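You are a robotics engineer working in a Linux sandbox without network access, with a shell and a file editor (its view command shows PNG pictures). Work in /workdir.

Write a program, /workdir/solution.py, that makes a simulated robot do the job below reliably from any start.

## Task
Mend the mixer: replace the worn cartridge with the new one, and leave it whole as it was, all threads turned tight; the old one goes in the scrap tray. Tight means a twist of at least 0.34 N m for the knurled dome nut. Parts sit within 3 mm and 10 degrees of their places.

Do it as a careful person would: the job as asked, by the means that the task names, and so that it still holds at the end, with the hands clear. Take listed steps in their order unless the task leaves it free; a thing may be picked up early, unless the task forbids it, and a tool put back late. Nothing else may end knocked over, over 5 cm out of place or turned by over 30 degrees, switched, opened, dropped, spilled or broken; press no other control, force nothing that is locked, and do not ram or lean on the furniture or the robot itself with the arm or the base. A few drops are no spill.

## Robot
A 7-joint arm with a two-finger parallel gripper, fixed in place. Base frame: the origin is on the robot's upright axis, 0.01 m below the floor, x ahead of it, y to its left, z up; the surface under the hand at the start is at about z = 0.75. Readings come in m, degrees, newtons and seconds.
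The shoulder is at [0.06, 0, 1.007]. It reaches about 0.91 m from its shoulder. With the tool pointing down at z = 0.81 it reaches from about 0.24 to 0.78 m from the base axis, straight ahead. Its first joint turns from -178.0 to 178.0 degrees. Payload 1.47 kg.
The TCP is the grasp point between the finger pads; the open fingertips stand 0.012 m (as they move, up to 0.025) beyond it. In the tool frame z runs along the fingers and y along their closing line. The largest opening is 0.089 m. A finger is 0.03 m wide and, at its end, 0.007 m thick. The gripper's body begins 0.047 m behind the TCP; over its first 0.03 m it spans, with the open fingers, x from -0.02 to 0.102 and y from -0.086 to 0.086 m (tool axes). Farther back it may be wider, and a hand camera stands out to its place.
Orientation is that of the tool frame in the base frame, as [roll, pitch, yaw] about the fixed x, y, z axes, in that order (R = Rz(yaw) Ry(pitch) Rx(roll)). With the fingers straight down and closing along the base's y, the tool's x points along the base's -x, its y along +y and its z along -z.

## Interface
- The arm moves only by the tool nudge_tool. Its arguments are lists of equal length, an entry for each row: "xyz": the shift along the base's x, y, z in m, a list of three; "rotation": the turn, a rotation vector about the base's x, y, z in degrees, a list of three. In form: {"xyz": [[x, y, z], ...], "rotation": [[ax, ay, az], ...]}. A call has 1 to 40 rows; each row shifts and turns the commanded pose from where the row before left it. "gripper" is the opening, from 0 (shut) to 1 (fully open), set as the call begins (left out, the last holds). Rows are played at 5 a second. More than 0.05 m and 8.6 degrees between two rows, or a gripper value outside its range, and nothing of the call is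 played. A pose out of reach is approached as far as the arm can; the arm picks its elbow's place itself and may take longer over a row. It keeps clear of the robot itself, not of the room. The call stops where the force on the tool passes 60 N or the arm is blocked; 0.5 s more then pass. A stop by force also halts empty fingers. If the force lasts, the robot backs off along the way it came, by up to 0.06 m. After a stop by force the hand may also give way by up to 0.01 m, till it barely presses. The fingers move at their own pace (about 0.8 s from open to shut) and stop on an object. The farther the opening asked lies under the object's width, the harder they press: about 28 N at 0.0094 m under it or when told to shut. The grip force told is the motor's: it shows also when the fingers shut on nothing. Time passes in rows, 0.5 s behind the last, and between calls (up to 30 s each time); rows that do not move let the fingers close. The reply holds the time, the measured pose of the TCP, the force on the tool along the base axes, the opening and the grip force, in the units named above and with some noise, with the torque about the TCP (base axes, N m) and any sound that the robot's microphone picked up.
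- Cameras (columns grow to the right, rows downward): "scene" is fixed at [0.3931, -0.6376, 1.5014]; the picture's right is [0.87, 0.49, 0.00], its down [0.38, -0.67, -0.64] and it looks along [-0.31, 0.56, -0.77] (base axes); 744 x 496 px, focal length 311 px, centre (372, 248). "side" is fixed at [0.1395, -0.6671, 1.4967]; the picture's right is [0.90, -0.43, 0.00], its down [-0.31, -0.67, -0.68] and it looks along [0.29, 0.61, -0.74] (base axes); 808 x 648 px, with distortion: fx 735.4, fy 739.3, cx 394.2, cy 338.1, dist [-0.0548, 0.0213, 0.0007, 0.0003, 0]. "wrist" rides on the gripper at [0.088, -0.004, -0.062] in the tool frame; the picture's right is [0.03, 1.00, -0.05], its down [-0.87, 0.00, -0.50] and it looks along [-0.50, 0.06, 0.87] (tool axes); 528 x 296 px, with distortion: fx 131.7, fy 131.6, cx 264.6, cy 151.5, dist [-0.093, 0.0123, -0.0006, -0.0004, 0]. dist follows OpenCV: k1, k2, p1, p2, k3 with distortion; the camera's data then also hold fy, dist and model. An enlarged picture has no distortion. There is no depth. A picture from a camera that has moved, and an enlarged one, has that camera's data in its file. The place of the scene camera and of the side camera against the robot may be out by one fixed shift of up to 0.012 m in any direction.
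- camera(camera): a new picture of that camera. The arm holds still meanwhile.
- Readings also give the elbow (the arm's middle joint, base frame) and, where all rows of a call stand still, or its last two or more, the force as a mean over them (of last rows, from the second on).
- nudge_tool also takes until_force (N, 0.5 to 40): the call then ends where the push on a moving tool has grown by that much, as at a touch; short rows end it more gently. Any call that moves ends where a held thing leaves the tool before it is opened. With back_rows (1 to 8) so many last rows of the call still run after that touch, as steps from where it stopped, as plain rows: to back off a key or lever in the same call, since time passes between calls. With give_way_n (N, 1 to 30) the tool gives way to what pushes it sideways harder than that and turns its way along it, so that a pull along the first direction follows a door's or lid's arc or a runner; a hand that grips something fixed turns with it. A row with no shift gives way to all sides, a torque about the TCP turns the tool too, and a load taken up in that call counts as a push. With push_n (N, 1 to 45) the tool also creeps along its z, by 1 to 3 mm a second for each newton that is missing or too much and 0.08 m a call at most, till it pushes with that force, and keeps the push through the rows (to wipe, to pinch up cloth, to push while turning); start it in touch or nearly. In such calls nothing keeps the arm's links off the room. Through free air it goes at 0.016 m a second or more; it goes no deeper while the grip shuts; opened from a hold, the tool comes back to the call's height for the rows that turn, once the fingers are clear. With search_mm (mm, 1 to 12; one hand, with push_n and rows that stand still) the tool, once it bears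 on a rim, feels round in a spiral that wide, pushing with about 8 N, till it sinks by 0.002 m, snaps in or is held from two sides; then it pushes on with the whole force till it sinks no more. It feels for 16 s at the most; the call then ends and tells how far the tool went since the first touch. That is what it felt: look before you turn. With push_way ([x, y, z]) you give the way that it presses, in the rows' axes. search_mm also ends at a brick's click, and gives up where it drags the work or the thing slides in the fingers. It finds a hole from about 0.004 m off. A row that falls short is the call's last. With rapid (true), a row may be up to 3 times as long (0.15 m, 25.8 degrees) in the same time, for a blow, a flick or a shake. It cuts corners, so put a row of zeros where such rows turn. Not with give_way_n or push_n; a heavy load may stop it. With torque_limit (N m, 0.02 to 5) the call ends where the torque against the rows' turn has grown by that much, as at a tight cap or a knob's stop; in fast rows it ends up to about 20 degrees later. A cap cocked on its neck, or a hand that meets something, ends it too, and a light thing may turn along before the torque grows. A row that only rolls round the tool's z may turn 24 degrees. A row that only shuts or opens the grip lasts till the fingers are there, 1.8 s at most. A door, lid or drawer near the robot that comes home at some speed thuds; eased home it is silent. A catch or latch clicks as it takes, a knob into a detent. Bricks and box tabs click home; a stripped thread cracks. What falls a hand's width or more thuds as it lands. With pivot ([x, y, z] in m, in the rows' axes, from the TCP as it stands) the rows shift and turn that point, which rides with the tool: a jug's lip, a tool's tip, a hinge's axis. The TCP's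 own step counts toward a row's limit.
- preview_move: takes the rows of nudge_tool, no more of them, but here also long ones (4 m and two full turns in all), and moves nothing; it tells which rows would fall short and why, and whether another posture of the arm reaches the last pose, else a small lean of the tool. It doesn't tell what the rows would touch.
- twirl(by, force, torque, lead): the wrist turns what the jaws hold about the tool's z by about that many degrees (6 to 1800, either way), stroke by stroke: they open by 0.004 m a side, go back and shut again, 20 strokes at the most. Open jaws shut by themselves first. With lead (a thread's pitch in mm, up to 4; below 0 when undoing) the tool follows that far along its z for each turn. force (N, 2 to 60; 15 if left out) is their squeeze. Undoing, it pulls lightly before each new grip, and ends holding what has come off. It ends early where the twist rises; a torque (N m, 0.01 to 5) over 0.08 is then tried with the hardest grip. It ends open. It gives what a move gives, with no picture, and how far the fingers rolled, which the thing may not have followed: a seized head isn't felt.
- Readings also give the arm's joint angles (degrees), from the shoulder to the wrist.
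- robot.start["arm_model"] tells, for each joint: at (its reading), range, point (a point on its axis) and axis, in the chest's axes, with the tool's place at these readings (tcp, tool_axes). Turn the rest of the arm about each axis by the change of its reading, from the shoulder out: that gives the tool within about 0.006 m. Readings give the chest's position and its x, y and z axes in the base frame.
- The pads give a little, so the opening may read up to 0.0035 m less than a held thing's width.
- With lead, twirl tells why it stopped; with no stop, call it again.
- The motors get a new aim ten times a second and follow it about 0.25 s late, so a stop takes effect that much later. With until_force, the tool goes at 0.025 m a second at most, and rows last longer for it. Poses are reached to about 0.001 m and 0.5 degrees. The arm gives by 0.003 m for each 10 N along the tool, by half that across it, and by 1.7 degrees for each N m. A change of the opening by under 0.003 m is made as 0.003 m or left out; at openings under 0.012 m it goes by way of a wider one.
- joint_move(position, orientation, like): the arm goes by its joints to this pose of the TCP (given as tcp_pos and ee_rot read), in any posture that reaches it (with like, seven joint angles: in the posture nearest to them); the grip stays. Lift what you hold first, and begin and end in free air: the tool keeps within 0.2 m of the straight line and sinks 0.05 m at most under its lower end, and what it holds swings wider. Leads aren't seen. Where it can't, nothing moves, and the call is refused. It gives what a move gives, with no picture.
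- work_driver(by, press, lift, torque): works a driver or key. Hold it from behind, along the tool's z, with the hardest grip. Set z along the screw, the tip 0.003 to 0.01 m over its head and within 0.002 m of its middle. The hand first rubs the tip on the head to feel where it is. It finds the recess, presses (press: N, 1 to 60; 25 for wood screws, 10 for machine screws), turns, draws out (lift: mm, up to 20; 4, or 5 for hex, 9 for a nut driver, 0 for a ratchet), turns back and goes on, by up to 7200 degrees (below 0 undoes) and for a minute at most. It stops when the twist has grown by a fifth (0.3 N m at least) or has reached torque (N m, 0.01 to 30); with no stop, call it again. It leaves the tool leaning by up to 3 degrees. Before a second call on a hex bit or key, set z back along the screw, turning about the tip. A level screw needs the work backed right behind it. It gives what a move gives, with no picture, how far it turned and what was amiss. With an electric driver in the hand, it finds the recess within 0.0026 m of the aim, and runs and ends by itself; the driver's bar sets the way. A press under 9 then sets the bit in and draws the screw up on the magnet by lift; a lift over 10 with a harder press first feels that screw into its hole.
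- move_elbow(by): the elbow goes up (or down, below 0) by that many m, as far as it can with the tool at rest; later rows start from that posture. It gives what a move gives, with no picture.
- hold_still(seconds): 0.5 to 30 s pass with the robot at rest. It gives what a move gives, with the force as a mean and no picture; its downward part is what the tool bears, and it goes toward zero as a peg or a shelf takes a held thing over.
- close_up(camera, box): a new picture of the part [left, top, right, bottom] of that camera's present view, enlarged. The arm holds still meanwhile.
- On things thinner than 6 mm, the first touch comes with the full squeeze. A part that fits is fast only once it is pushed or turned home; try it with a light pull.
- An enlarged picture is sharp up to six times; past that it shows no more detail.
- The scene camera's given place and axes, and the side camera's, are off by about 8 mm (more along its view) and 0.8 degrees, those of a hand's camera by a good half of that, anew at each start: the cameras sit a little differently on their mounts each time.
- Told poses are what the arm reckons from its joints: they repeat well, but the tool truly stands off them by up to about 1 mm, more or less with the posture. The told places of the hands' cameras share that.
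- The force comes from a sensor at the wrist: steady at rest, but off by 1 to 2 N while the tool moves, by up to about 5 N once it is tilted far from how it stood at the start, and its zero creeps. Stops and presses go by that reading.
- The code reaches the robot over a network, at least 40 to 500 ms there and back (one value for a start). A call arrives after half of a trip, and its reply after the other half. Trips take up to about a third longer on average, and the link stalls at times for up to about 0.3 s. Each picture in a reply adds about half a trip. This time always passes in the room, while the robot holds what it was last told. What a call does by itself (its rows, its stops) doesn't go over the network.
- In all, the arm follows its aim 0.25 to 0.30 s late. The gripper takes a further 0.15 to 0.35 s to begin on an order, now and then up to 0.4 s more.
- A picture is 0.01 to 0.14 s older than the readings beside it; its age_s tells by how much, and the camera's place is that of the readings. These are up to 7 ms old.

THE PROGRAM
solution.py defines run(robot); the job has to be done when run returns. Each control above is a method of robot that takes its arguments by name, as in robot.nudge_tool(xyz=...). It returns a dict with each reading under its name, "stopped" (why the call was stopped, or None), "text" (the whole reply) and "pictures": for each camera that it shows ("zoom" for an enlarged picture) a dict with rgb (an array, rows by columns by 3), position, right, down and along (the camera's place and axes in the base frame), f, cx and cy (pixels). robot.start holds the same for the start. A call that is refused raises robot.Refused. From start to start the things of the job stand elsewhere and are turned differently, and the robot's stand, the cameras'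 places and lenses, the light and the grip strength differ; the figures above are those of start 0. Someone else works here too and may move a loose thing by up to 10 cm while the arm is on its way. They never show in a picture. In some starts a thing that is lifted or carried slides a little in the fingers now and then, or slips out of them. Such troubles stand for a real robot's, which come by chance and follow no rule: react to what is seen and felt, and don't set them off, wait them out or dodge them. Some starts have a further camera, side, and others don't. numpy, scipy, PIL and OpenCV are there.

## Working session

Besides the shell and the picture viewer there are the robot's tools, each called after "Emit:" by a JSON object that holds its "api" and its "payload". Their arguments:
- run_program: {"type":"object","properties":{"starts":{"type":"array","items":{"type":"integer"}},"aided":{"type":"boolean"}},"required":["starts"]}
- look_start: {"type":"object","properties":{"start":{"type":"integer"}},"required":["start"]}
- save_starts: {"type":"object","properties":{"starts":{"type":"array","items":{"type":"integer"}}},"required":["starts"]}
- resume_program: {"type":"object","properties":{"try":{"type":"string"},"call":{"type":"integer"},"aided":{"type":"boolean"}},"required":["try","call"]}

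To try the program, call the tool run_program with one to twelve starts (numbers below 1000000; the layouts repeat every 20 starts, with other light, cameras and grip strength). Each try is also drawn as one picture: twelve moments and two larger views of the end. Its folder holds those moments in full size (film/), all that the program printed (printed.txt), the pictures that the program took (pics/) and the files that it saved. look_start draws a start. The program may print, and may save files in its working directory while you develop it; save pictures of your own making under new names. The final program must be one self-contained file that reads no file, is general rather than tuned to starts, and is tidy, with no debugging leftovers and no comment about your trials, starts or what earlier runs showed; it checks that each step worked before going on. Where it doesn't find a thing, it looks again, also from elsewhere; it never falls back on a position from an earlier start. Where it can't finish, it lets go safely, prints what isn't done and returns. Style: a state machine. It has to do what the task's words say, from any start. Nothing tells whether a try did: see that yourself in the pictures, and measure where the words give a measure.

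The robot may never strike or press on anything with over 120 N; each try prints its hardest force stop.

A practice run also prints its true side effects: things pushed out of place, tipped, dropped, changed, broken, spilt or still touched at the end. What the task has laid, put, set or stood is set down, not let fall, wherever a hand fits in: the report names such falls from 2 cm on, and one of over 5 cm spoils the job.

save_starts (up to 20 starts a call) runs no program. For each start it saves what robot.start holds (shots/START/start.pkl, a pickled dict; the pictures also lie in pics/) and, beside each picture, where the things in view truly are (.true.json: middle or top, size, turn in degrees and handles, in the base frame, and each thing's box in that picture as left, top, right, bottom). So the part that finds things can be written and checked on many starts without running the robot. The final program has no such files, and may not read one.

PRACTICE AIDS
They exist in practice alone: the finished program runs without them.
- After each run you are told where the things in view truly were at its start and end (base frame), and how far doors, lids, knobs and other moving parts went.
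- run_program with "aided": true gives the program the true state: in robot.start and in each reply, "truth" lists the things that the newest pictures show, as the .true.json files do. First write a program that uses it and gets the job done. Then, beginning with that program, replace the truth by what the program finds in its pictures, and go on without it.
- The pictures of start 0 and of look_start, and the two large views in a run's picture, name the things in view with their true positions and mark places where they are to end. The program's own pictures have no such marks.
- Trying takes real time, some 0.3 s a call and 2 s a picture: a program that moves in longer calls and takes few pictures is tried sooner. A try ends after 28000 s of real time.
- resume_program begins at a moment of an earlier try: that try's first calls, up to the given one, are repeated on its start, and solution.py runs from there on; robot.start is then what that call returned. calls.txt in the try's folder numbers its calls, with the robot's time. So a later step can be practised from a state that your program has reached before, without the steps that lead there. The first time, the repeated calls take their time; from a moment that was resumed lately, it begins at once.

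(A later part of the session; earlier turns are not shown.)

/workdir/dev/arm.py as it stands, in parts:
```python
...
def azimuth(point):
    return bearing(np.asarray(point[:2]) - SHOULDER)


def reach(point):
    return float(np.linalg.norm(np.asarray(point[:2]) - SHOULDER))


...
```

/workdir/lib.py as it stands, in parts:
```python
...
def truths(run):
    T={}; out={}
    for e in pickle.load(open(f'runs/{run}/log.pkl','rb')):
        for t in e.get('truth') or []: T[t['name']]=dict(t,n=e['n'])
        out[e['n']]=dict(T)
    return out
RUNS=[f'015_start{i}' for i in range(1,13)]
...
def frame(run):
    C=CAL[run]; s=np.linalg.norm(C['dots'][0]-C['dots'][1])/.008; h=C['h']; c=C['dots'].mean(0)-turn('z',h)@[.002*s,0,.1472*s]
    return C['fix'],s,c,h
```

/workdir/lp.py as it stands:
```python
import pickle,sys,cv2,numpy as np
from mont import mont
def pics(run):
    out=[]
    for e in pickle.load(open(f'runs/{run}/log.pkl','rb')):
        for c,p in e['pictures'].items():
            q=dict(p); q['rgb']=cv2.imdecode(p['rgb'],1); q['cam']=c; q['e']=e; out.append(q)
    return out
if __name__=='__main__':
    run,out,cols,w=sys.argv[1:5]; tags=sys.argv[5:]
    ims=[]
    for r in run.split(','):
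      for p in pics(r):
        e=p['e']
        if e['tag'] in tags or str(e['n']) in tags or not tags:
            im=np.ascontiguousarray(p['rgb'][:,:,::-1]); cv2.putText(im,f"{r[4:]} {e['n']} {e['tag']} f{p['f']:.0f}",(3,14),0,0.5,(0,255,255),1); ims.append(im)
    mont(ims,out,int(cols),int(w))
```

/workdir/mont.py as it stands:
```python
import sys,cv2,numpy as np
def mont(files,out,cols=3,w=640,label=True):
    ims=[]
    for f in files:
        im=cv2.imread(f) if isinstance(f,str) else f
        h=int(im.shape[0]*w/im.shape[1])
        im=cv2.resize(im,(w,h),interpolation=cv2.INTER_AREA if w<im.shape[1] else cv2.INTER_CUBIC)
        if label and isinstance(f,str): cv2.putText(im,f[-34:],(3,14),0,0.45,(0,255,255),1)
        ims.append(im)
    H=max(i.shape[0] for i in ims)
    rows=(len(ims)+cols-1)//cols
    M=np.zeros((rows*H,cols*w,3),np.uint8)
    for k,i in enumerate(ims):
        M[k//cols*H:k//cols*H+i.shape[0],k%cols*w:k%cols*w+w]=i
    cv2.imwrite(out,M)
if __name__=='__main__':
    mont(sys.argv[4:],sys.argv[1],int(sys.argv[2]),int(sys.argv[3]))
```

```bash
cd /workdir && cat dev/proxy.py dev/exph2.py lib.py geo.py
```

```text
import pickle as _pk, time as _time
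class _Proxy:
    def __init__(s,r):
        s._r=r; s.start=r.start; s.Refused=r.Refused; s.n=0; s.log=[]; s.tag=''; s.T={}; s.extra=None; s.t0=_time.time()
        s._keep('start',{},r.start)
    def _keep(s,name,k,r):
        for t in r.get('truth') or []: s.T[t['name']]=t
        e={a:b for a,b in r.items() if a!='pictures'}; e.update(n=s.n,call=name,args=k,tag=s.tag,wall=_time.time()-s.t0,pictures={})
        if s.extra: e['extra']=s.extra()
        for c,p in r['pictures'].items():
            q=dict(p); q['rgb']=cv2.imencode('.png',np.ascontiguousarray(p['rgb']))[1]; e['pictures'][c]=q
        s.log.append(e)
    def __getattr__(s,name):
        f=getattr(s._r,name)
        def g(**k):
            s.n+=1
            try: r=f(**k)
            except s.Refused as e:
                print(s.n,name,'REFUSED',e); raise
            s._keep(name,k,r); return r
        return g
    def save(s): _pk.dump(s.log,open('log.pkl','wb'))
_run=run
def run(robot):
    p=_Proxy(robot)
    try: _run(p)
    finally: p.save()

def setup(robot):
    a=Arm(robot); w=robot.camera(camera='wrist')['pictures']['wrist']
    robot.extra = lambda: dict(aim_p=a.aim_p, aim_R=a.aim_R, p=a.p, R=a.R, gap=a.gap)
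    cR = a.R.T @ np.array([w['right'], w['down'], w['along']]).T; cp = a.R.T @ (w['position'] - a.p)
    def zoom(P, rad, tag):
        robot.tag = tag
        q = cR.T @ (a.R.T @ (P - a.p) - cp); h = rad / np.linalg.norm(q) * np.linalg.norm(q) ** 2 / q[2] ** 2
        x = q[:2] / q[2] + h * np.array([[-1, 0], [1, 0], [0, -1], [0, 1]]); r2 = (x * x).sum(1)[:, None]
        px = x * (1 + w['dist'][0] * r2 + w['dist'][1] * r2 * r2) * w['f'] + [w['cx'], w['cy']]
        lo = np.maximum(px.min(0), 0); hi = np.minimum(px.max(0), [528, 296])
        robot.close_up(camera='wrist', box=[int(lo[0]), int(lo[1]), int(hi[0]), int(hi[1])])
    return a,zoom
import itertools,glob,pickle,os
DOT_SPACING=0.008
from dataclasses import dataclass
from scipy.spatial import ConvexHull
for f in ('arm','view','shape'):
    if os.path.exists(f'/workdir/dev/{f}.py'): exec(compile(open(f'/workdir/dev/{f}.py').read(),f,'exec'))
from lp import pics
from mont import mont
np.set_printoptions(suppress=True,linewidth=200,precision=2)
def truths(run):
    T={}; out={}
    for e in pickle.load(open(f'runs/{run}/log.pkl','rb')):
        for t in e.get('truth') or []: T[t['name']]=dict(t,n=e['n'])
        out[e['n']]=dict(T)
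    return out
RUNS=[f'015_start{i}' for i in range(1,13)]

CAL=pickle.load(open('/workdir/cal.pkl','rb'))
def mkview(p,fix):
    e=p['e']; x=e['extra']; return View(p,fix,Pose(x['p'],x['R']),x['gap'])
def draw(v,shape,pose,s,text='',k=2):
    im=cv2.resize(np.ascontiguousarray(v.picture['rgb'][:,:,::-1]),None,fx=k,fy=k,interpolation=cv2.INTER_CUBIC)
    pts,_=shape.outline(v,pose,s)
    for q in v.project(pose.place(pts)): cv2.circle(im,tuple(int(round(((a+.5)*k-.5)*8)) for a in q),8,(255,0,255),-1,cv2.LINE_AA,3)
    cv2.putText(im,text,(3,18),0,.6,(0,255,255),2); return im
def crop(im,v,p,rad,k=2,out=400):
    q=(v.project(p)+.5)*k; r=rad*v.f/((p-v.eye)@v.axes[:,2])*k
    return cv2.resize(cv2.getRectSubPix(im,(int(2*r),int(2*r)),tuple(map(float,q))),(out,out))
LEVEL=np.array([[1,0,0,0,0,0],[0,1,0,0,0,0],[0,0,0,0,0,1.]])
def frame(run):
    C=CAL[run]; s=np.linalg.norm(C['dots'][0]-C['dots'][1])/.008; h=C['h']; c=C['dots'].mean(0)-turn('z',h)@[.002*s,0,.1472*s]
    return C['fix'],s,c,h
from lib import *
G=dict(nr=25.8,nk=21,ns=25,nsz=26,nmr=23,nmz=30.3,ntr=19,nh=32,nhole=12.5,nin=21,nroof=23,
 cr=17.5,ch=38,br=11.5,bh=46,sx=4.5,sy=4.5,sh=68,rx=19.9,ry=2.5,rz0=2,rz1=36,
 lr=21,lk=20,lc=16,lh=28,hx0=-14,hy0=11,hz0=25,ht0=8,hx1=-80,hy1=8.5,hz1=35,ht1=5,hx2=-86,hy2=4,
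 bx0=-90,bx1=45,by=85,bz=16,px=27,py=78,pz=24,mr=25,mh=84,kr=20.5,kh=93,ki=18.2,kz=69,
 spx=-110,spy=10,spz=72,spz0=55,seatc=69,seatn=85.5,seatl=119.2)
def box(x,y,z): return itertools.product(x,y,z)
def nut(g,lift=0): return [Turned([(g['nin'],0),(g['nr'],0),(g['nr'],g['nk']),(g['ns'],g['nsz']),(g['nmr'],g['nmz']),(g['ntr'],g['nh']),(g['nhole'],g['nh']),(g['nhole'],g['nroof']),(g['nin'],g['nroof'])],lift)]
def cart(g,lift=0): return [Turned([(0,0),(g['cr'],0),(g['cr'],g['ch']),(g['br'],g['ch']),(g['br'],g['bh']),(0,g['bh'])],lift),Block(box((-g['sx'],g['sx']),(-g['sy'],g['sy']),(g['bh']+lift,g['sh']+lift)),1.5),Block(box((-g['rx'],-g['cr']),(-g['ry'],g['ry']),(g['rz0']+lift,g['rz1']+lift)))]
def lever(g,lift=0):
    z2=g['hz1']+(g['hz1']-g['hz0'])/(g['hx1']-g['hx0'])*(g['hx2']-g['hx1'])
    return [Turned([(0,0),(g['lr'],0),(g['lr'],g['lk']),(g['lc'],g['lh']),(0,g['lh'])],lift),Block([p for x,y,z,t in((g['hx0'],g['hy0'],g['hz0'],g['ht0']),(g['hx1'],g['hy1'],g['hz1'],g['ht0']),(g['hx2'],g['hy2'],z2,g['ht0'])) for p in box([x],(-y,y),(z+lift,z-t+lift))])]
def body(g): return [Block(box((g['bx0'],g['bx1']),(-g['by'],g['by']),(0,g['bz'])),6),Block(box((-g['px'],g['px']),(-g['py'],g['py']),(g['bz'],g['pz'])),6),Turned([(0,g['pz']),(g['mr'],g['pz']),(g['mr'],g['mh']),(g['kr'],g['mh']),(g['kr'],g['kh']),(g['ki'],g['kh']),(g['ki'],g['kz']),(0,g['kz'])])]
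def build(kind,g=G):
    if kind in('nut','cart','lever'): return Shape(*globals()[kind](g))
    return Shape(*(body(g)+(cart(g,g['seatc']) if kind>='m1' else [])+(nut(g,g['seatn']) if kind>='m2' else [])+(lever(g,g['seatl']) if kind>='m3' else [])))
KIND={'mixer':'m3','mixer_wide':'m3','nut_on':'m2','nut_on2':'m2','worn_in':'m1','new_in':'m1','empty':'m0','new_wide':'cart','new_top':'cart','new':'cart','nut_wide':'nut','nut':'nut','lever_wide':'lever','lever':'lever'}
def guess(kind,T,s,z0,name=None):
    if kind[0]=='m':
        t=T['mixer body']; R=turn('z',t['yaw']+90); return Pose(at_height(np.array(t['centre'])+.0325*s*R[:,0],z0),R)
    t=T[name or {'nut':'knurled dome nut','cart':'new cartridge','lever':'mixer lever'}[kind]]; R=turn('z',t['yaw']+90)
    return Pose(np.array(t['centre'])+(.0325*s*R[:,0] if kind=='lever' else 0)-UP*s*{'nut':.016,'cart':.034,'lever':.018}[kind],R)
if __name__=='__main__':
    run='015_start1'; fix,s,c,h=frame(run); TT=truths(run); ims=[]
    import time
    for p in pics(run):
        tag=p['e']['tag']
        if tag in ('mixer','nut_on','worn_in','empty','new_wide','new_top','new','nut','lever','lever_wide','new_in','nut_wide'):
            v=mkview(p,fix); k=KIND[tag]; t0=time.time(); S=build(k); t1=time.time(); g=guess(k,TT[p['e']['n']],s,c[2]); f=refine([v],S,s,g,LEVEL)
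            print(tag,(f.p-g.p)*1000,round(wrap(f.heading-g.heading),1),round(f.match,2),round(t1-t0,2),round(time.time()-t1,2))
            mid,rad={'m':([0,0,.075],.06),'n':([0,0,.016],.035),'c':([0,0,.034],.04),'l':([-.03,0,.02],.06)}[k[0]]
            ims.append(crop(draw(v,S,f,s),v,f.place(np.array(mid)*s),rad*s))
    mont(ims,'v/a.png',4,400)
```

View /workdir/start0/pics/000_side.png

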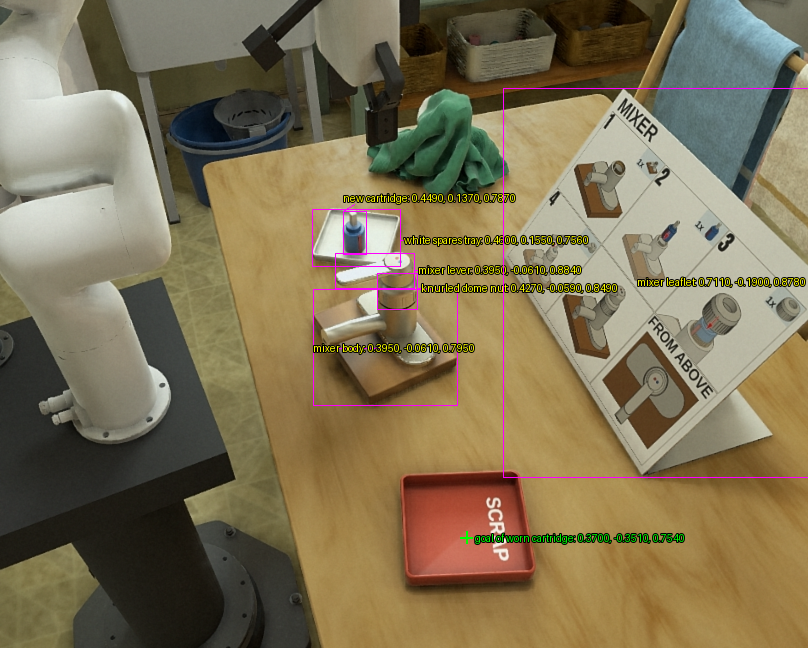

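```bash
cd /workdir && cat lp.py mont.py t_plan.py; ls shots shots/0 shots/0/pics; python3 -c "
import json
d=json.load(open('shots/0/pics/000_scene.true.json'));print(json.dumps(d)[:2500])"
```

```text
import pickle,sys,cv2,numpy as np
from mont import mont
def pics(run):
    out=[]
    for e in pickle.load(open(f'runs/{run}/log.pkl','rb')):
        for c,p in e['pictures'].items():
            q=dict(p); q['rgb']=cv2.imdecode(p['rgb'],1); q['cam']=c; q['e']=e; out.append(q)
    return out
if __name__=='__main__':
    run,out,cols,w=sys.argv[1:5]; tags=sys.argv[5:]
    ims=[]
    for r in run.split(','):
      for p in pics(r):
        e=p['e']
        if e['tag'] in tags or str(e['n']) in tags or not tags:
            im=np.ascontiguousarray(p['rgb'][:,:,::-1]); cv2.putText(im,f"{r[4:]} {e['n']} {e['tag']} f{p['f']:.0f}",(3,14),0,0.5,(0,255,255),1); ims.append(im)
    mont(ims,out,int(cols),int(w))
import sys,cv2,numpy as np
def mont(files,out,cols=3,w=640,label=True):
    ims=[]
    for f in files:
        im=cv2.imread(f) if isinstance(f,str) else f
        h=int(im.shape[0]*w/im.shape[1])
        im=cv2.resize(im,(w,h),interpolation=cv2.INTER_AREA if w<im.shape[1] else cv2.INTER_CUBIC)
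        if label and isinstance(f,str): cv2.putText(im,f[-34:],(3,14),0,0.45,(0,255,255),1)
        ims.append(im)
    H=max(i.shape[0] for i in ims)
    rows=(len(ims)+cols-1)//cols
    M=np.zeros((rows*H,cols*w,3),np.uint8)
    for k,i in enumerate(ims):
        M[k//cols*H:k//cols*H+i.shape[0],k%cols*w:k%cols*w+w]=i
    cv2.imwrite(out,M)
if __name__=='__main__':
    mont(sys.argv[4:],sys.argv[1],int(sys.argv[2]),int(sys.argv[3]))
from lib import *
cal=pickle.load(open('cal.pkl','rb'))
def planimg(v,c,h,s,z,half,cell):
    st=np.arange(-half,half+cell/2,cell); X,Y=np.meshgrid(-st,-st,indexing='ij')
    P=c+s*0.001*np.stack([X,Y,0*X+z],-1)@turn('z',h).T
    im=cv2.remap(v.picture['rgb'][:,:,::-1],v.project(P).astype(np.float32),None,cv2.INTER_CUBIC); g=10 if half<60 else 20
    for k in range(-int(half//g)*g,int(half)+1,g):
        i=int(round((half-k)/cell))
        for j in range(-int(half//g)*g,int(half)+1,g): cv2.drawMarker(im,(i,int(round((half-j)/cell))),(255,0,255),0,5)
        cv2.putText(im,str(k),(0,i),0,.35,(255,0,0)); cv2.putText(im,str(k),(i-8,10),0,.35,(255,0,0))
    return im
if __name__=='__main__':
  ims=[]
  for run in ('015_start8','015_start7'):
    C=cal[run]; s=np.linalg.norm(C['dots'][0]-C['dots'][1])/.008; h=C['h']; c=C['dots'].mean(0)-turn('z',h)@[.0021*s,0,.1472*s]
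    P=pics(run); V={p['e']['n']:View(p,C['fix']) for p in P if p['cam']=='zoom'}
    ims+=[planimg(V[12],c,h,s,14,110,.42),planimg(V[25],c,h,s,14,110,.42),planimg(V[12],c,h,s,147.2,110,.42)]
  mont(ims,'v/a.png',3,524)
shots:
0
1
10
11
12
13
14
15
16
17
18
19
2
3
4
5
6
7
8
9

shots/0:
pics
start.pkl

shots/0/pics:
000_scene.json
000_scene.png
000_scene.true.json
000_side.json
000_side.png
000_side.true.json
000_wrist.json
000_wrist.png
000_wrist.true.json
{"time_s": 0.0, "things": [{"name": "mixer body", "centre": [0.395, -0.061, 0.795], "size": [0.165, 0.151, 0.09], "yaw": -86.0, "tilt": 0, "foot_top_z": [0.75, 0.84], "box": [445, 249, 505, 311]}, {"name": "new cartridge", "centre": [0.449, 0.137, 0.787], "size": [0.034, 0.036, 0.066], "yaw": 7.0, "tilt": 0, "foot_top_z": [0.754, 0.82], "box": [502, 224, 517, 243]}, {"name": "knurled dome nut", "centre": [0.427, -0.059, 0.849], "size": [0.051, 0.051, 0.031], "yaw": -109.0, "tilt": 0, "foot_top_z": [0.834, 0.865], "box": [482, 254, 504, 273]}, {"name": "mixer lever", "centre": [0.395, -0.061, 0.884], "size": [0.041, 0.104, 0.035], "yaw": -86.0, "tilt": 0, "foot_top_z": [0.866, 0.901], "box": [466, 238, 506, 264]}, {"name": "fct scrap", "top": [0.37, -0.351, 0.754], "size": [0.118, 0.13], "yaw": -113.0}, {"name": "white spares tray", "centre": [0.46, 0.155, 0.756], "size": [0.117, 0.117, 0.013], "yaw": -126.0, "tilt": 0, "foot_top_z": [0.75, 0.762], "box": [488, 219, 539, 256]}, {"name": "mixer leaflet", "centre": [0.711, -0.19, 0.878], "size": [0.406, 0.186, 0.257], "yaw": -97.0, "tilt": 0, "foot_top_z": [0.75, 1.006], "box": [515, 264, 707, 491]}]}
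```

```bash
cd /workdir && python3 lp.py 015_start1,015_start2,015_start3,015_start4,015_start6 v/a.png 3 528 survey
```

```text
(no output)
```

View /workdir/v/a.png

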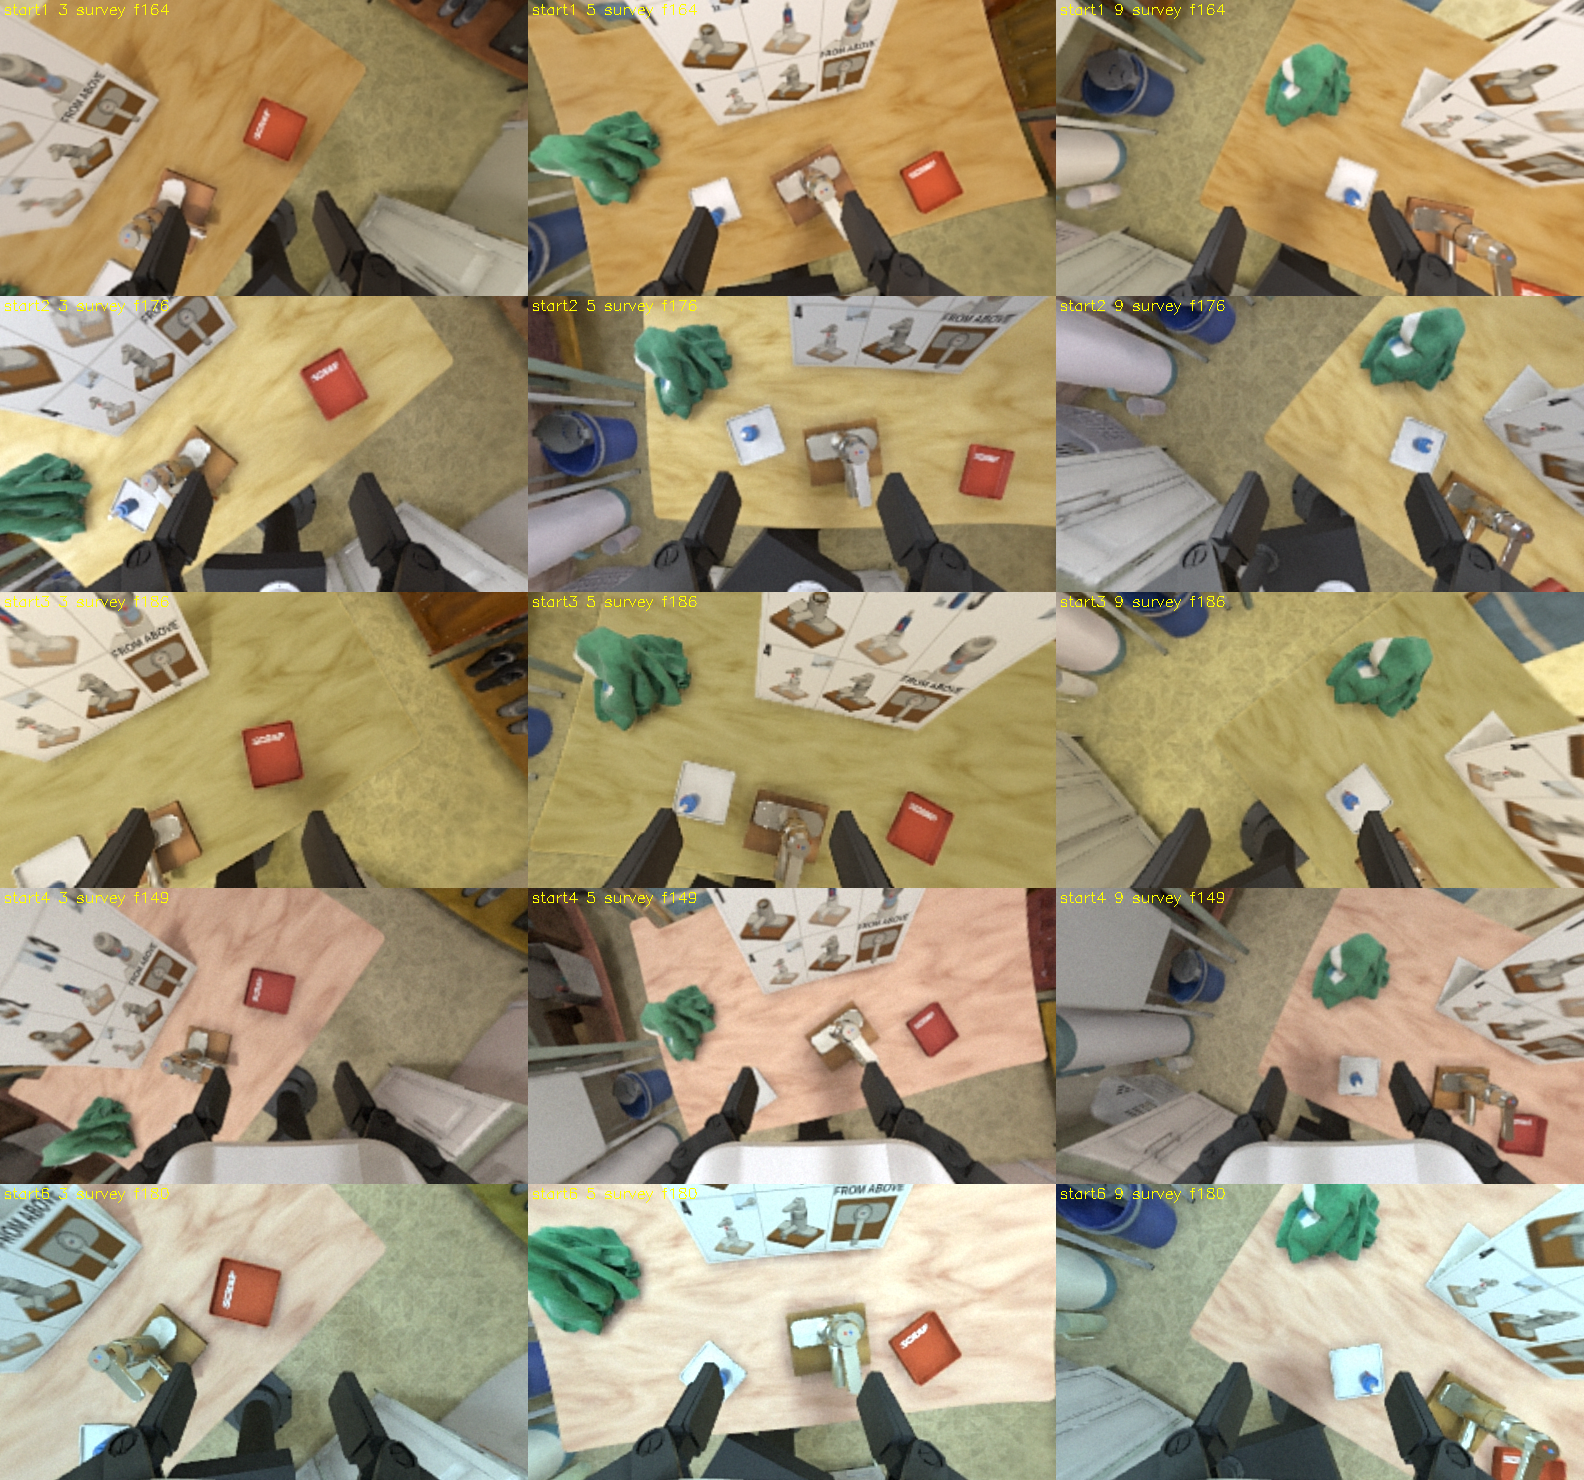

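```bash
cd /workdir && cat fitc.py | head -30; grep -n "def tumble" -A16 dev/e8.py; python3 - <<'E'
import pickle,numpy as np
np.set_printoptions(suppress=True,linewidth=200,precision=4)
L=pickle.load(open('runs/015_start1/log.pkl','rb'))
m=L[0]['arm_model']; print(m)
for e in L:
    if 'until_force' in e['args']:
        n=e['n']; print(n,e['tag'],e['args']['until_force'],len(e['args']['xyz']),e['args']['xyz'][0],e['stopped'],e['tcp_pos'],e['contact_force'],'| next',L[n+1]['tcp_pos'],L[n+1].get('mean force'))
print([e['text'] for e in L if 'until_force' in e['args']][0])
from lp import pics
for p in pics('015_start1')[3:14]: print(p['e']['tag'],p['e']['args'],p['rgb'].shape,round(p['f']),p['cx'],p['cy'],p.get('dist'),p.get('fy'))
E
```

```text
import pickle,glob,numpy as np
from scipy.spatial.transform import Rotation as Ro
from scipy.optimize import nnls
def jac(m,q):
    P=np.array(m['point']+[m['tcp']]); A=np.array(m['axis'])
    for i in range(7):
        R=Ro.from_rotvec(A[i]*(q[i]-m['at'][i]),degrees=True).as_matrix()
        P[i+1:]=(P[i+1:]-P[i])@R.T+P[i]; A[i+1:]=A[i+1:]@R.T
    return np.vstack([np.cross(A,P[7]-P[:7]).T,A.T])
rows=[];ys=[];meta=[]
for run in sorted(glob.glob('runs/015*')):
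    L=pickle.load(open(run+'/log.pkl','rb')); m=L[0]['arm_model']; base=None
    for e in L:
        if e['call']!='nudge_tool': continue
        if e['stopped']: base=None; continue
        if 'mean force' not in e: continue
        w=np.r_[e['mean force'],e['wrist_torque']]
        d=np.r_[np.array(e['tcp_pos'])-e['extra']['aim_p'],Ro.from_matrix(Ro.from_euler('xyz',e['ee_rot'],degrees=True).as_matrix()@e['extra']['aim_R'].T).as_rotvec()]
        if np.linalg.norm(w[:3])<2: base=(w,d,e['n'])
        elif base and w[2]>20 and e['n']-base[2]<8:
            J=jac(m,e['joint angles']); dw=w-base[0]; dd=d-base[1]; tau=J.T@dw
            X=np.c_[J*tau, np.r_[dw[:2],0,0,0,0], np.r_[0,0,dw[2],0,0,0], np.r_[0,0,0,dw[3:]], J*np.sign(tau)*(abs(tau)>1)]
            rows.append(X); ys.append(dd); meta.append((run[-7:],e['n'],np.hypot(e['tcp_pos'][0]-.06,e['tcp_pos'][1]),dw,np.round(e['joint angles'])))
W=np.r_[1,1,1,.1,.1,.1]
for nc in (7,10):
    X=np.concatenate([r[:,:nc]*W[:,None] for r in rows]); y=np.concatenate([v*W for v in ys])
    k,_=nnls(X,y); res=(X@k-y).reshape(-1,6)/W
    print(k.round(5),'res mm',res[:,:3].std(0)*1000,'deg',np.degrees(res[:,3:].std(0)),len(rows))
for i in range(0,len(rows),9): print(meta[i][:2],round(meta[i][2],2),meta[i][3].round(1),(ys[i][:3]*1000).round(1),np.degrees(ys[i][3:]).round(1),(res[i,:3]*1000).round(1),np.degrees(res[i,3:]).round(1),meta[i][4])
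10:    def tumble(n,h,g,tipz,gap,roll=0,p0=-28,p1=62):
11-        R=fingers_down(h,p0); p=g+R[:,2]*((g[2]-z0-tipz)/-R[2,2]-0.023)
12-        a.move(at_height(a.p,z0+.1)); a.move(p-0.07*R[:,2],R,gap=gap,settle=2); a.move(p,R,step=.005,until_force=8); show(robot,a,'at',SH[n])
13-        a.grip(0); a.shift(0.05*UP,step=.015); q=at_height(a.p,z0+.08); a.move(q,fingers_down(azimuth(q),p1,roll),settle=2); show(robot,a,'turned',SH[n]); print(a.joints)
14-        a.shift(-0.07*UP,step=.004,until_force=4); show(robot,a,'down',SH[n]); robot.camera(camera='scene'); a.grip(gap); a.shift(-0.05*a.R[:,2],step=.01); a.move(at_height(a.p,z0+.15))
15-    n='knurled dome nut'; c=np.array(T[n]['centre']); a.move(at_height(a.p,hi)); a.move(at_height(c,hi),fingers_down(azimuth(c)))
16-    c=C(n); tumble(n,azimuth(c),at_height(c,z0+.012),.009,.07); looks(n,'nut_side')
17-    c=C(n); tumble(n,azimuth(c),c,.012,.07); looks(n,'nut_over')
18-    n='mixer lever'; c=np.array(T[n]['centre']); a.move(at_height(a.p,hi)); a.move(at_height(c,hi),fingers_down(azimuth(c))); c=C(n); h=T[n]['yaw']+90
19-    tumble(n,h,at_height(c+.032*turn('z',h)[:,0],z0+.012),.009,.06); looks(n,'lever_1')
{'at': [-54.06, -1.92, -1.12, 89.33, -0.06, 92.64, 124.83], 'range': [[-175.0, 175.0], [-116.0, 118.0], [-175.0, 175.0], [-3.0, 181.0], [-175.0, 175.0], [-95.0, 178.0], [-175.0, 175.0]], 'point': [[0.06, 0.0, 0.0], [0.06, 0.0, 0.0], [0.0542, 0.008, 0.2928], [0.0842, -0.0351, 0.2946], [0.2775, -0.3131, 0.3875], [0.2775, -0.3131, 0.3875], [0.3208, -0.3755, 0.2905]], 'axis': [[0.0, 0.0, 1.0], [0.8097, 0.5869, 0.0], [-0.0197, 0.0272, 0.9994], [0.8209, 0.571, 0.0007], [0.5704, -0.8201, 0.0453], [0.821, 0.571, -0.0003], [-0.0007, 0.0004, -1.0]], 'slides': [False, False, False, False, False, False, False], 'tcp': [0.3207, -0.3754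, 0.1407], 'tool_axes': [[-1.0, 0.0002, 0.0007], [0.0002, 1.0, 0.0004], [-0.0007, 0.0004, -1.0]]}
27 touch 3 18 [0.0, 0.0, -0.0019] stopped in row 14: the force on the tool changed by as much as was asked; the commanded pose now lies on the row's line, as far along as the tool got [0.4783, -0.0784, 0.9175] [-0.2, 0.1, 0.4] | next [0.4784, -0.0785, 0.9175] [-0.01, 0.03, 0.15]
52 lever_hand1 3 13 [0.0, -0.0, -0.0019] stopped in row 8: the force on the tool changed by as much as was asked; the commanded pose now lies on the row's line, as far along as the tool got [0.5503, -0.2402, 0.7656] [-0.1, 0.1, -2.5] | next [0.5504, -0.2402, 0.7657] [-0.14, 0.05, -0.73]
108 unscrew 5 1 [0.0, -0.0, 0.012] None [0.4773, -0.0768, 0.8745] [0.1, -0.1, -1.0] | next [0.4777, -0.077, 0.9601] [-0.23, 0.17, -0.75]
116 nut_hand1 3 13 [0.0, 0.0, -0.0019] stopped in row 9: the force on the tool changed by as much as was asked; the commanded pose now lies on the row's line, as far along as the tool got [0.5698, -0.3501, 0.7642] [0.1, -0.3, 0.1] | next [0.5698, -0.3501, 0.7641] [0.0, -0.22, -0.33]
149 worn_hand1 3 14 [-0.0, 0.0, -0.0029] stopped in row 13: the force on the tool changed by as much as was asked; the commanded pose now lies on the row's line, as far along as the tool got [0.4241, -0.4031, 0.8197] [-0.1, -0.4, 0.1] | next [0.424, -0.4032, 0.8197] [-0.19, -0.33, -0.12]
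174 insert 5 15 [0.0, -0.0, -0.0028] None [0.4773, -0.0777, 0.8883] [-1.0, -0.2, 3.0] | next [0.4773, -0.0777, 0.8878] [-1.01, -0.33, 3.14]
181 insert 3 11 [0.0, -0.0, -0.0018] stopped in row 9: the force on the tool changed by as much as was asked; the commanded pose now lies on the row's line, as far along as the tool got [0.4773, -0.0773, 0.9069] [-0.4, -0.3, 0.8] | next [0.4775, -0.0773, 0.9069] [-0.24, -0.14, 0.36]
204 screw 3 16 [0.0, 0.0, -0.004] stopped in row 16: the force on the tool changed by as much as was asked; the commanded pose now lies on the row's line, as far along as the tool got [0.4768, -0.0775, 0.8581] [0.0, -0.1, 0.3] | next [0.4768, -0.0775, 0.8581] [2.09, 0.37, 2.38]
305 lever_on 4 16 [-0.0, 0.0, -0.0019] stopped in row 16: the force on the tool changed by as much as was asked; the commanded pose now lies on the row's line, as far along as the tool got [0.4754, -0.0777, 0.8923] [-0.1, -0.3, -1.8] | next [0.4756, -0.0779, 0.8926] [-0.4, -0.36, -1.84]
311 lever_on 3 13 [0.0, 0.0, -0.0019] stopped in row 11: the force on the tool changed by as much as was asked; the commanded pose now lies on the row's line, as far along as the tool got [0.4748, -0.0784, 0.9188] [-1.0, -0.6, 0.5] | next [0.4748, -0.0784, 0.9188] [-0.67, -0.62, 0.44]
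t: 46.6
tcp_pos: [0.4783, -0.0784, 0.9175]
ee_rot: [-179.9, 0.0, 22.1]
contact_force: [-0.2, 0.1, 0.4]
wrist_torque: [0.0, 0.0, 0.01]
finger_gap: 0.0
grip_force: 22.2
joint angles: [-27.5, -5.1, 16.6, 130.9, 1.8, 54.0, -34.1]
elbow: [0.0879, 0.0019, 1.303]
joints allow a turn about the tool's z of: [210.0, -140.0]
chest position: [0.0, -0.0001, 1.007]
chest axes: [[1.0, 0.0, 0.0], [0.0, 1.0, 0.0], [0.0, 0.0, 1.0]]
stopped in row 14: the force on the tool changed by as much as was asked; the commanded pose now lies on the row's line, as far along as the tool got
survey {'camera': 'wrist'} (296, 528, 3) 164 255.1 142.4 [-0.0765  0.0283  0.0007 -0.0006  0.    ] 163.6
survey {'camera': 'wrist'} (296, 528, 3) 164 255.1 142.4 [-0.0765  0.0283  0.0007 -0.0006  0.    ] 163.6
tile {'camera': 'wrist', 'box': [200, 2, 328, 158]} (296, 528, 3) 295 246.7 267.4 None None
tile {'camera': 'wrist', 'box': [200, 125, 328, 282]} (296, 528, 3) 295 246.8 31.9 None None
survey {'camera': 'wrist'} (296, 528, 3) 164 255.1 142.4 [-0.0765  0.0283  0.0007 -0.0006  0.    ] 163.6
calib {'camera': 'wrist', 'box': [225, 108, 269, 153]} (296, 528, 3) 1073 317.2 226.7 None None
mixer_wide {'camera': 'wrist', 'box': [182, 46, 309, 173]} (296, 528, 3) 370 286.4 226.0 None None
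calib {'camera': 'wrist', 'box': [208, 37, 272, 100]} (296, 528, 3) 730 333.5 486.8 None None
calib {'camera': 'wrist', 'box': [137, 120, 217, 201]} (296, 528, 3) 576 546.4 81.8 None None
calib {'camera': 'wrist', 'box': [281, 107, 357, 184]} (296, 528, 3) 609 20.8 136.4 None None
calib {'camera': 'wrist', 'box': [215, 138, 284, 207]} (296, 528, 3) 693 287.9 18.3 None None
```

```bash
cd /workdir && python3 - <<'E'
import pickle,json,numpy as np,glob
from lib import *
for i in range(20):
    S=pickle.load(open(f'shots/{i}/start.pkl','rb')); T={}
    for f in glob.glob(f'shots/{i}/pics/*.true.json'):
        for t in json.load(open(f))['things']: T[t['name']]=t
    w=S['pictures']['wrist']
    def P(n):
        t=T.get(n); 
        if not t: return '     -    '
        c=t.get('centre',t.get('top')); return f'{azimuth(c):4.0f} {reach(c):.2f} '
    print(i,f"tcp {azimuth(S['tcp_pos']):4.0f} {reach(S['tcp_pos']):.2f} {S['tcp_pos'][2]:.2f}",'nut',P('knurled dome nut'),'new',P('new cartridge'),'scrap',P('fct scrap'),'leaf',P('mixer leaflet'),'shirt',P('green t-shirt'),w['rgb'].shape[:2],round(w['f']),w['dist'][:2],w.get('model'))
E
```

```text
0 tcp  -10 0.33 1.11 nut   -9 0.37  new   19 0.41  scrap  -49 0.47  leaf  -16 0.68  shirt      -     (296, 528) 132 [-0.09  0.01] radial
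1 tcp  -55 0.46 1.15 nut  -11 0.43  new   24 0.38  scrap  -48 0.54  leaf      -     shirt      -     (296, 528) 164 [-0.08  0.03] radial
2 tcp    9 0.31 1.13 nut   27 0.45  new   53 0.49  scrap  -15 0.60  leaf      -     shirt      -     (296, 528) 176 [-0.13  0.04] radial
3 tcp  -11 0.31 1.14 nut   13 0.35  new   44 0.41  scrap  -27 0.50  leaf      -     shirt      -     (296, 528) 186 [-0.09  0.04] radial
4 tcp   29 0.36 1.04 nut  -21 0.49  new   20 0.35  scrap  -49 0.60  leaf      -     shirt   24 0.65  (296, 528) 149 [-0.1   0.02] radial
5 tcp   -5 0.33 1.09 nut   19 0.42  new   46 0.44  scrap  -20 0.65  leaf      -     shirt      -     (296, 528) 168 [-0.11  0.03] radial
6 tcp   10 0.33 1.07 nut   18 0.49  new   50 0.39  scrap   -8 0.55  leaf      -     shirt      -     (296, 528) 180 [-0.11  0.05] radial
7 tcp   87 0.40 1.13 nut   49 0.50  new   80 0.44  scrap   22 0.48  leaf      -     shirt      -     (296, 528) 164 [-0.1   0.03] radial
8 tcp   30 0.41 1.06 nut   13 0.49  new   44 0.44  scrap   -9 0.62  leaf   29 0.77  shirt      -     (296, 528) 173 [-0.14  0.04] radial
9 tcp   -4 0.33 1.12 nut   36 0.52  new   63 0.47  scrap   12 0.58  leaf      -     shirt      -     (296, 528) 152 [-0.1   0.02] radial
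10 tcp  -60 0.42 1.14 nut  -31 0.52  new    4 0.38  scrap  -51 0.61  leaf      -     shirt      -     (296, 528) 143 [-0.11  0.02] radial
11 tcp   18 0.33 1.10 nut   40 0.64  new   73 0.52  scrap   18 0.58  leaf      -     shirt      -     (296, 528) 156 [-0.11  0.02] radial
12 tcp   37 0.41 1.05 nut   48 0.66  new   58 0.50  scrap    9 0.62  leaf      -     shirt      -     (296, 528) 154 [-0.07  0.02] radial
13 tcp   89 0.41 1.08 nut   39 0.53  new   79 0.52  scrap   16 0.60  leaf      -     shirt      -     (296, 528) 156 [-0.08  0.03] radial
14 tcp   55 0.50 1.11 nut   43 0.62  new   81 0.56  scrap   22 0.59  leaf   51 0.80  shirt      -     (296, 528) 171 [-0.07  0.03] radial
15 tcp   25 0.31 1.07 nut   40 0.57  new   70 0.58  scrap   10 0.64  leaf      -     shirt      -     (296, 528) 165 [-0.14  0.03] radial
16 tcp   72 0.34 1.15 nut   23 0.59  new   53 0.50  scrap   -6 0.61  leaf      -     shirt      -     (296, 528) 132 [-0.08  0.01] radial
17 tcp   15 0.33 1.09 nut  -22 0.41  new   27 0.47  scrap  -34 0.57  leaf      -     shirt      -     (296, 528) 217 [-0.09  0.  ] radial
18 tcp   41 0.42 1.10 nut    6 0.42  new   41 0.40  scrap  -18 0.56  leaf      -     shirt   56 0.67  (296, 528) 153 [-0.14  0.01] radial
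19 tcp   44 0.42 1.11 nut   26 0.54  new   52 0.52  scrap   -7 0.57  leaf      -     shirt      -     (296, 528) 161 [-0.13  0.03] radial
```

```bash
cd /workdir && python3 - <<'E'
from lib import *
for r in RUNS:
    fix,s,c,h=frame(r); T=truths(r)[20]; b=T['mixer body']
    L=pickle.load(open(f'runs/{r}/log.pkl','rb'))
    t=[e['tcp_pos'][2] for e in L if 'until_force' in e['args'] and e['tag']=='touch']
    st=[(e['tag'],round((e['tcp_pos'][2]-t[0])*1000/s,1)) for e in L if 'until_force' in e['args'] and e['tag'] in('insert','lever_on') and e['args']['until_force']==3]
    print(r,round(s,3),round(b['size'][0]/.171,3),round((c[2]-b['foot_top_z'][0])*1000,1),st)
E
python3 lp.py 015_start1,015_start2,015_start3,015_start4,015_start6,015_start7 v/a.png 3 400 new_wide new worn_tray
```

```text
015_start1 1.036 1.029 -0.5 [('insert', np.float64(-10.2)), ('lever_on', np.float64(1.3))]
015_start2 1.017 1.012 -1.0 [('insert', np.float64(1.5))]
015_start3 0.969 0.965 -0.9 [('insert', np.float64(-10.4)), ('lever_on', np.float64(0.0))]
015_start4 0.984 0.982 0.4 [('insert', np.float64(-10.5)), ('lever_on', np.float64(1.5))]
015_start5 0.986 0.977 -0.8 [('insert', np.float64(-10.0)), ('lever_on', np.float64(1.3))]
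015_start6 1.035 1.029 0.3 [('insert', np.float64(0.0))]
015_start7 1.062 1.058 0.7 [('insert', np.float64(-7.3))]
015_start8 0.941 0.936 0.4 [('insert', np.float64(-10.3))]
015_start9 1.017 1.012 -0.4 [('insert', np.float64(-3.6)), ('lever_on', np.float64(1.5))]
015_start10 1.056 1.053 0.0 [('insert', np.float64(-10.2)), ('lever_on', np.float64(1.0))]
015_start11 0.983 0.977 0.7 [('insert', np.float64(-10.2))]
015_start12 0.977 0.977 2.2 [('insert', np.float64(-10.5)), ('lever_on', np.float64(0.9))]
```

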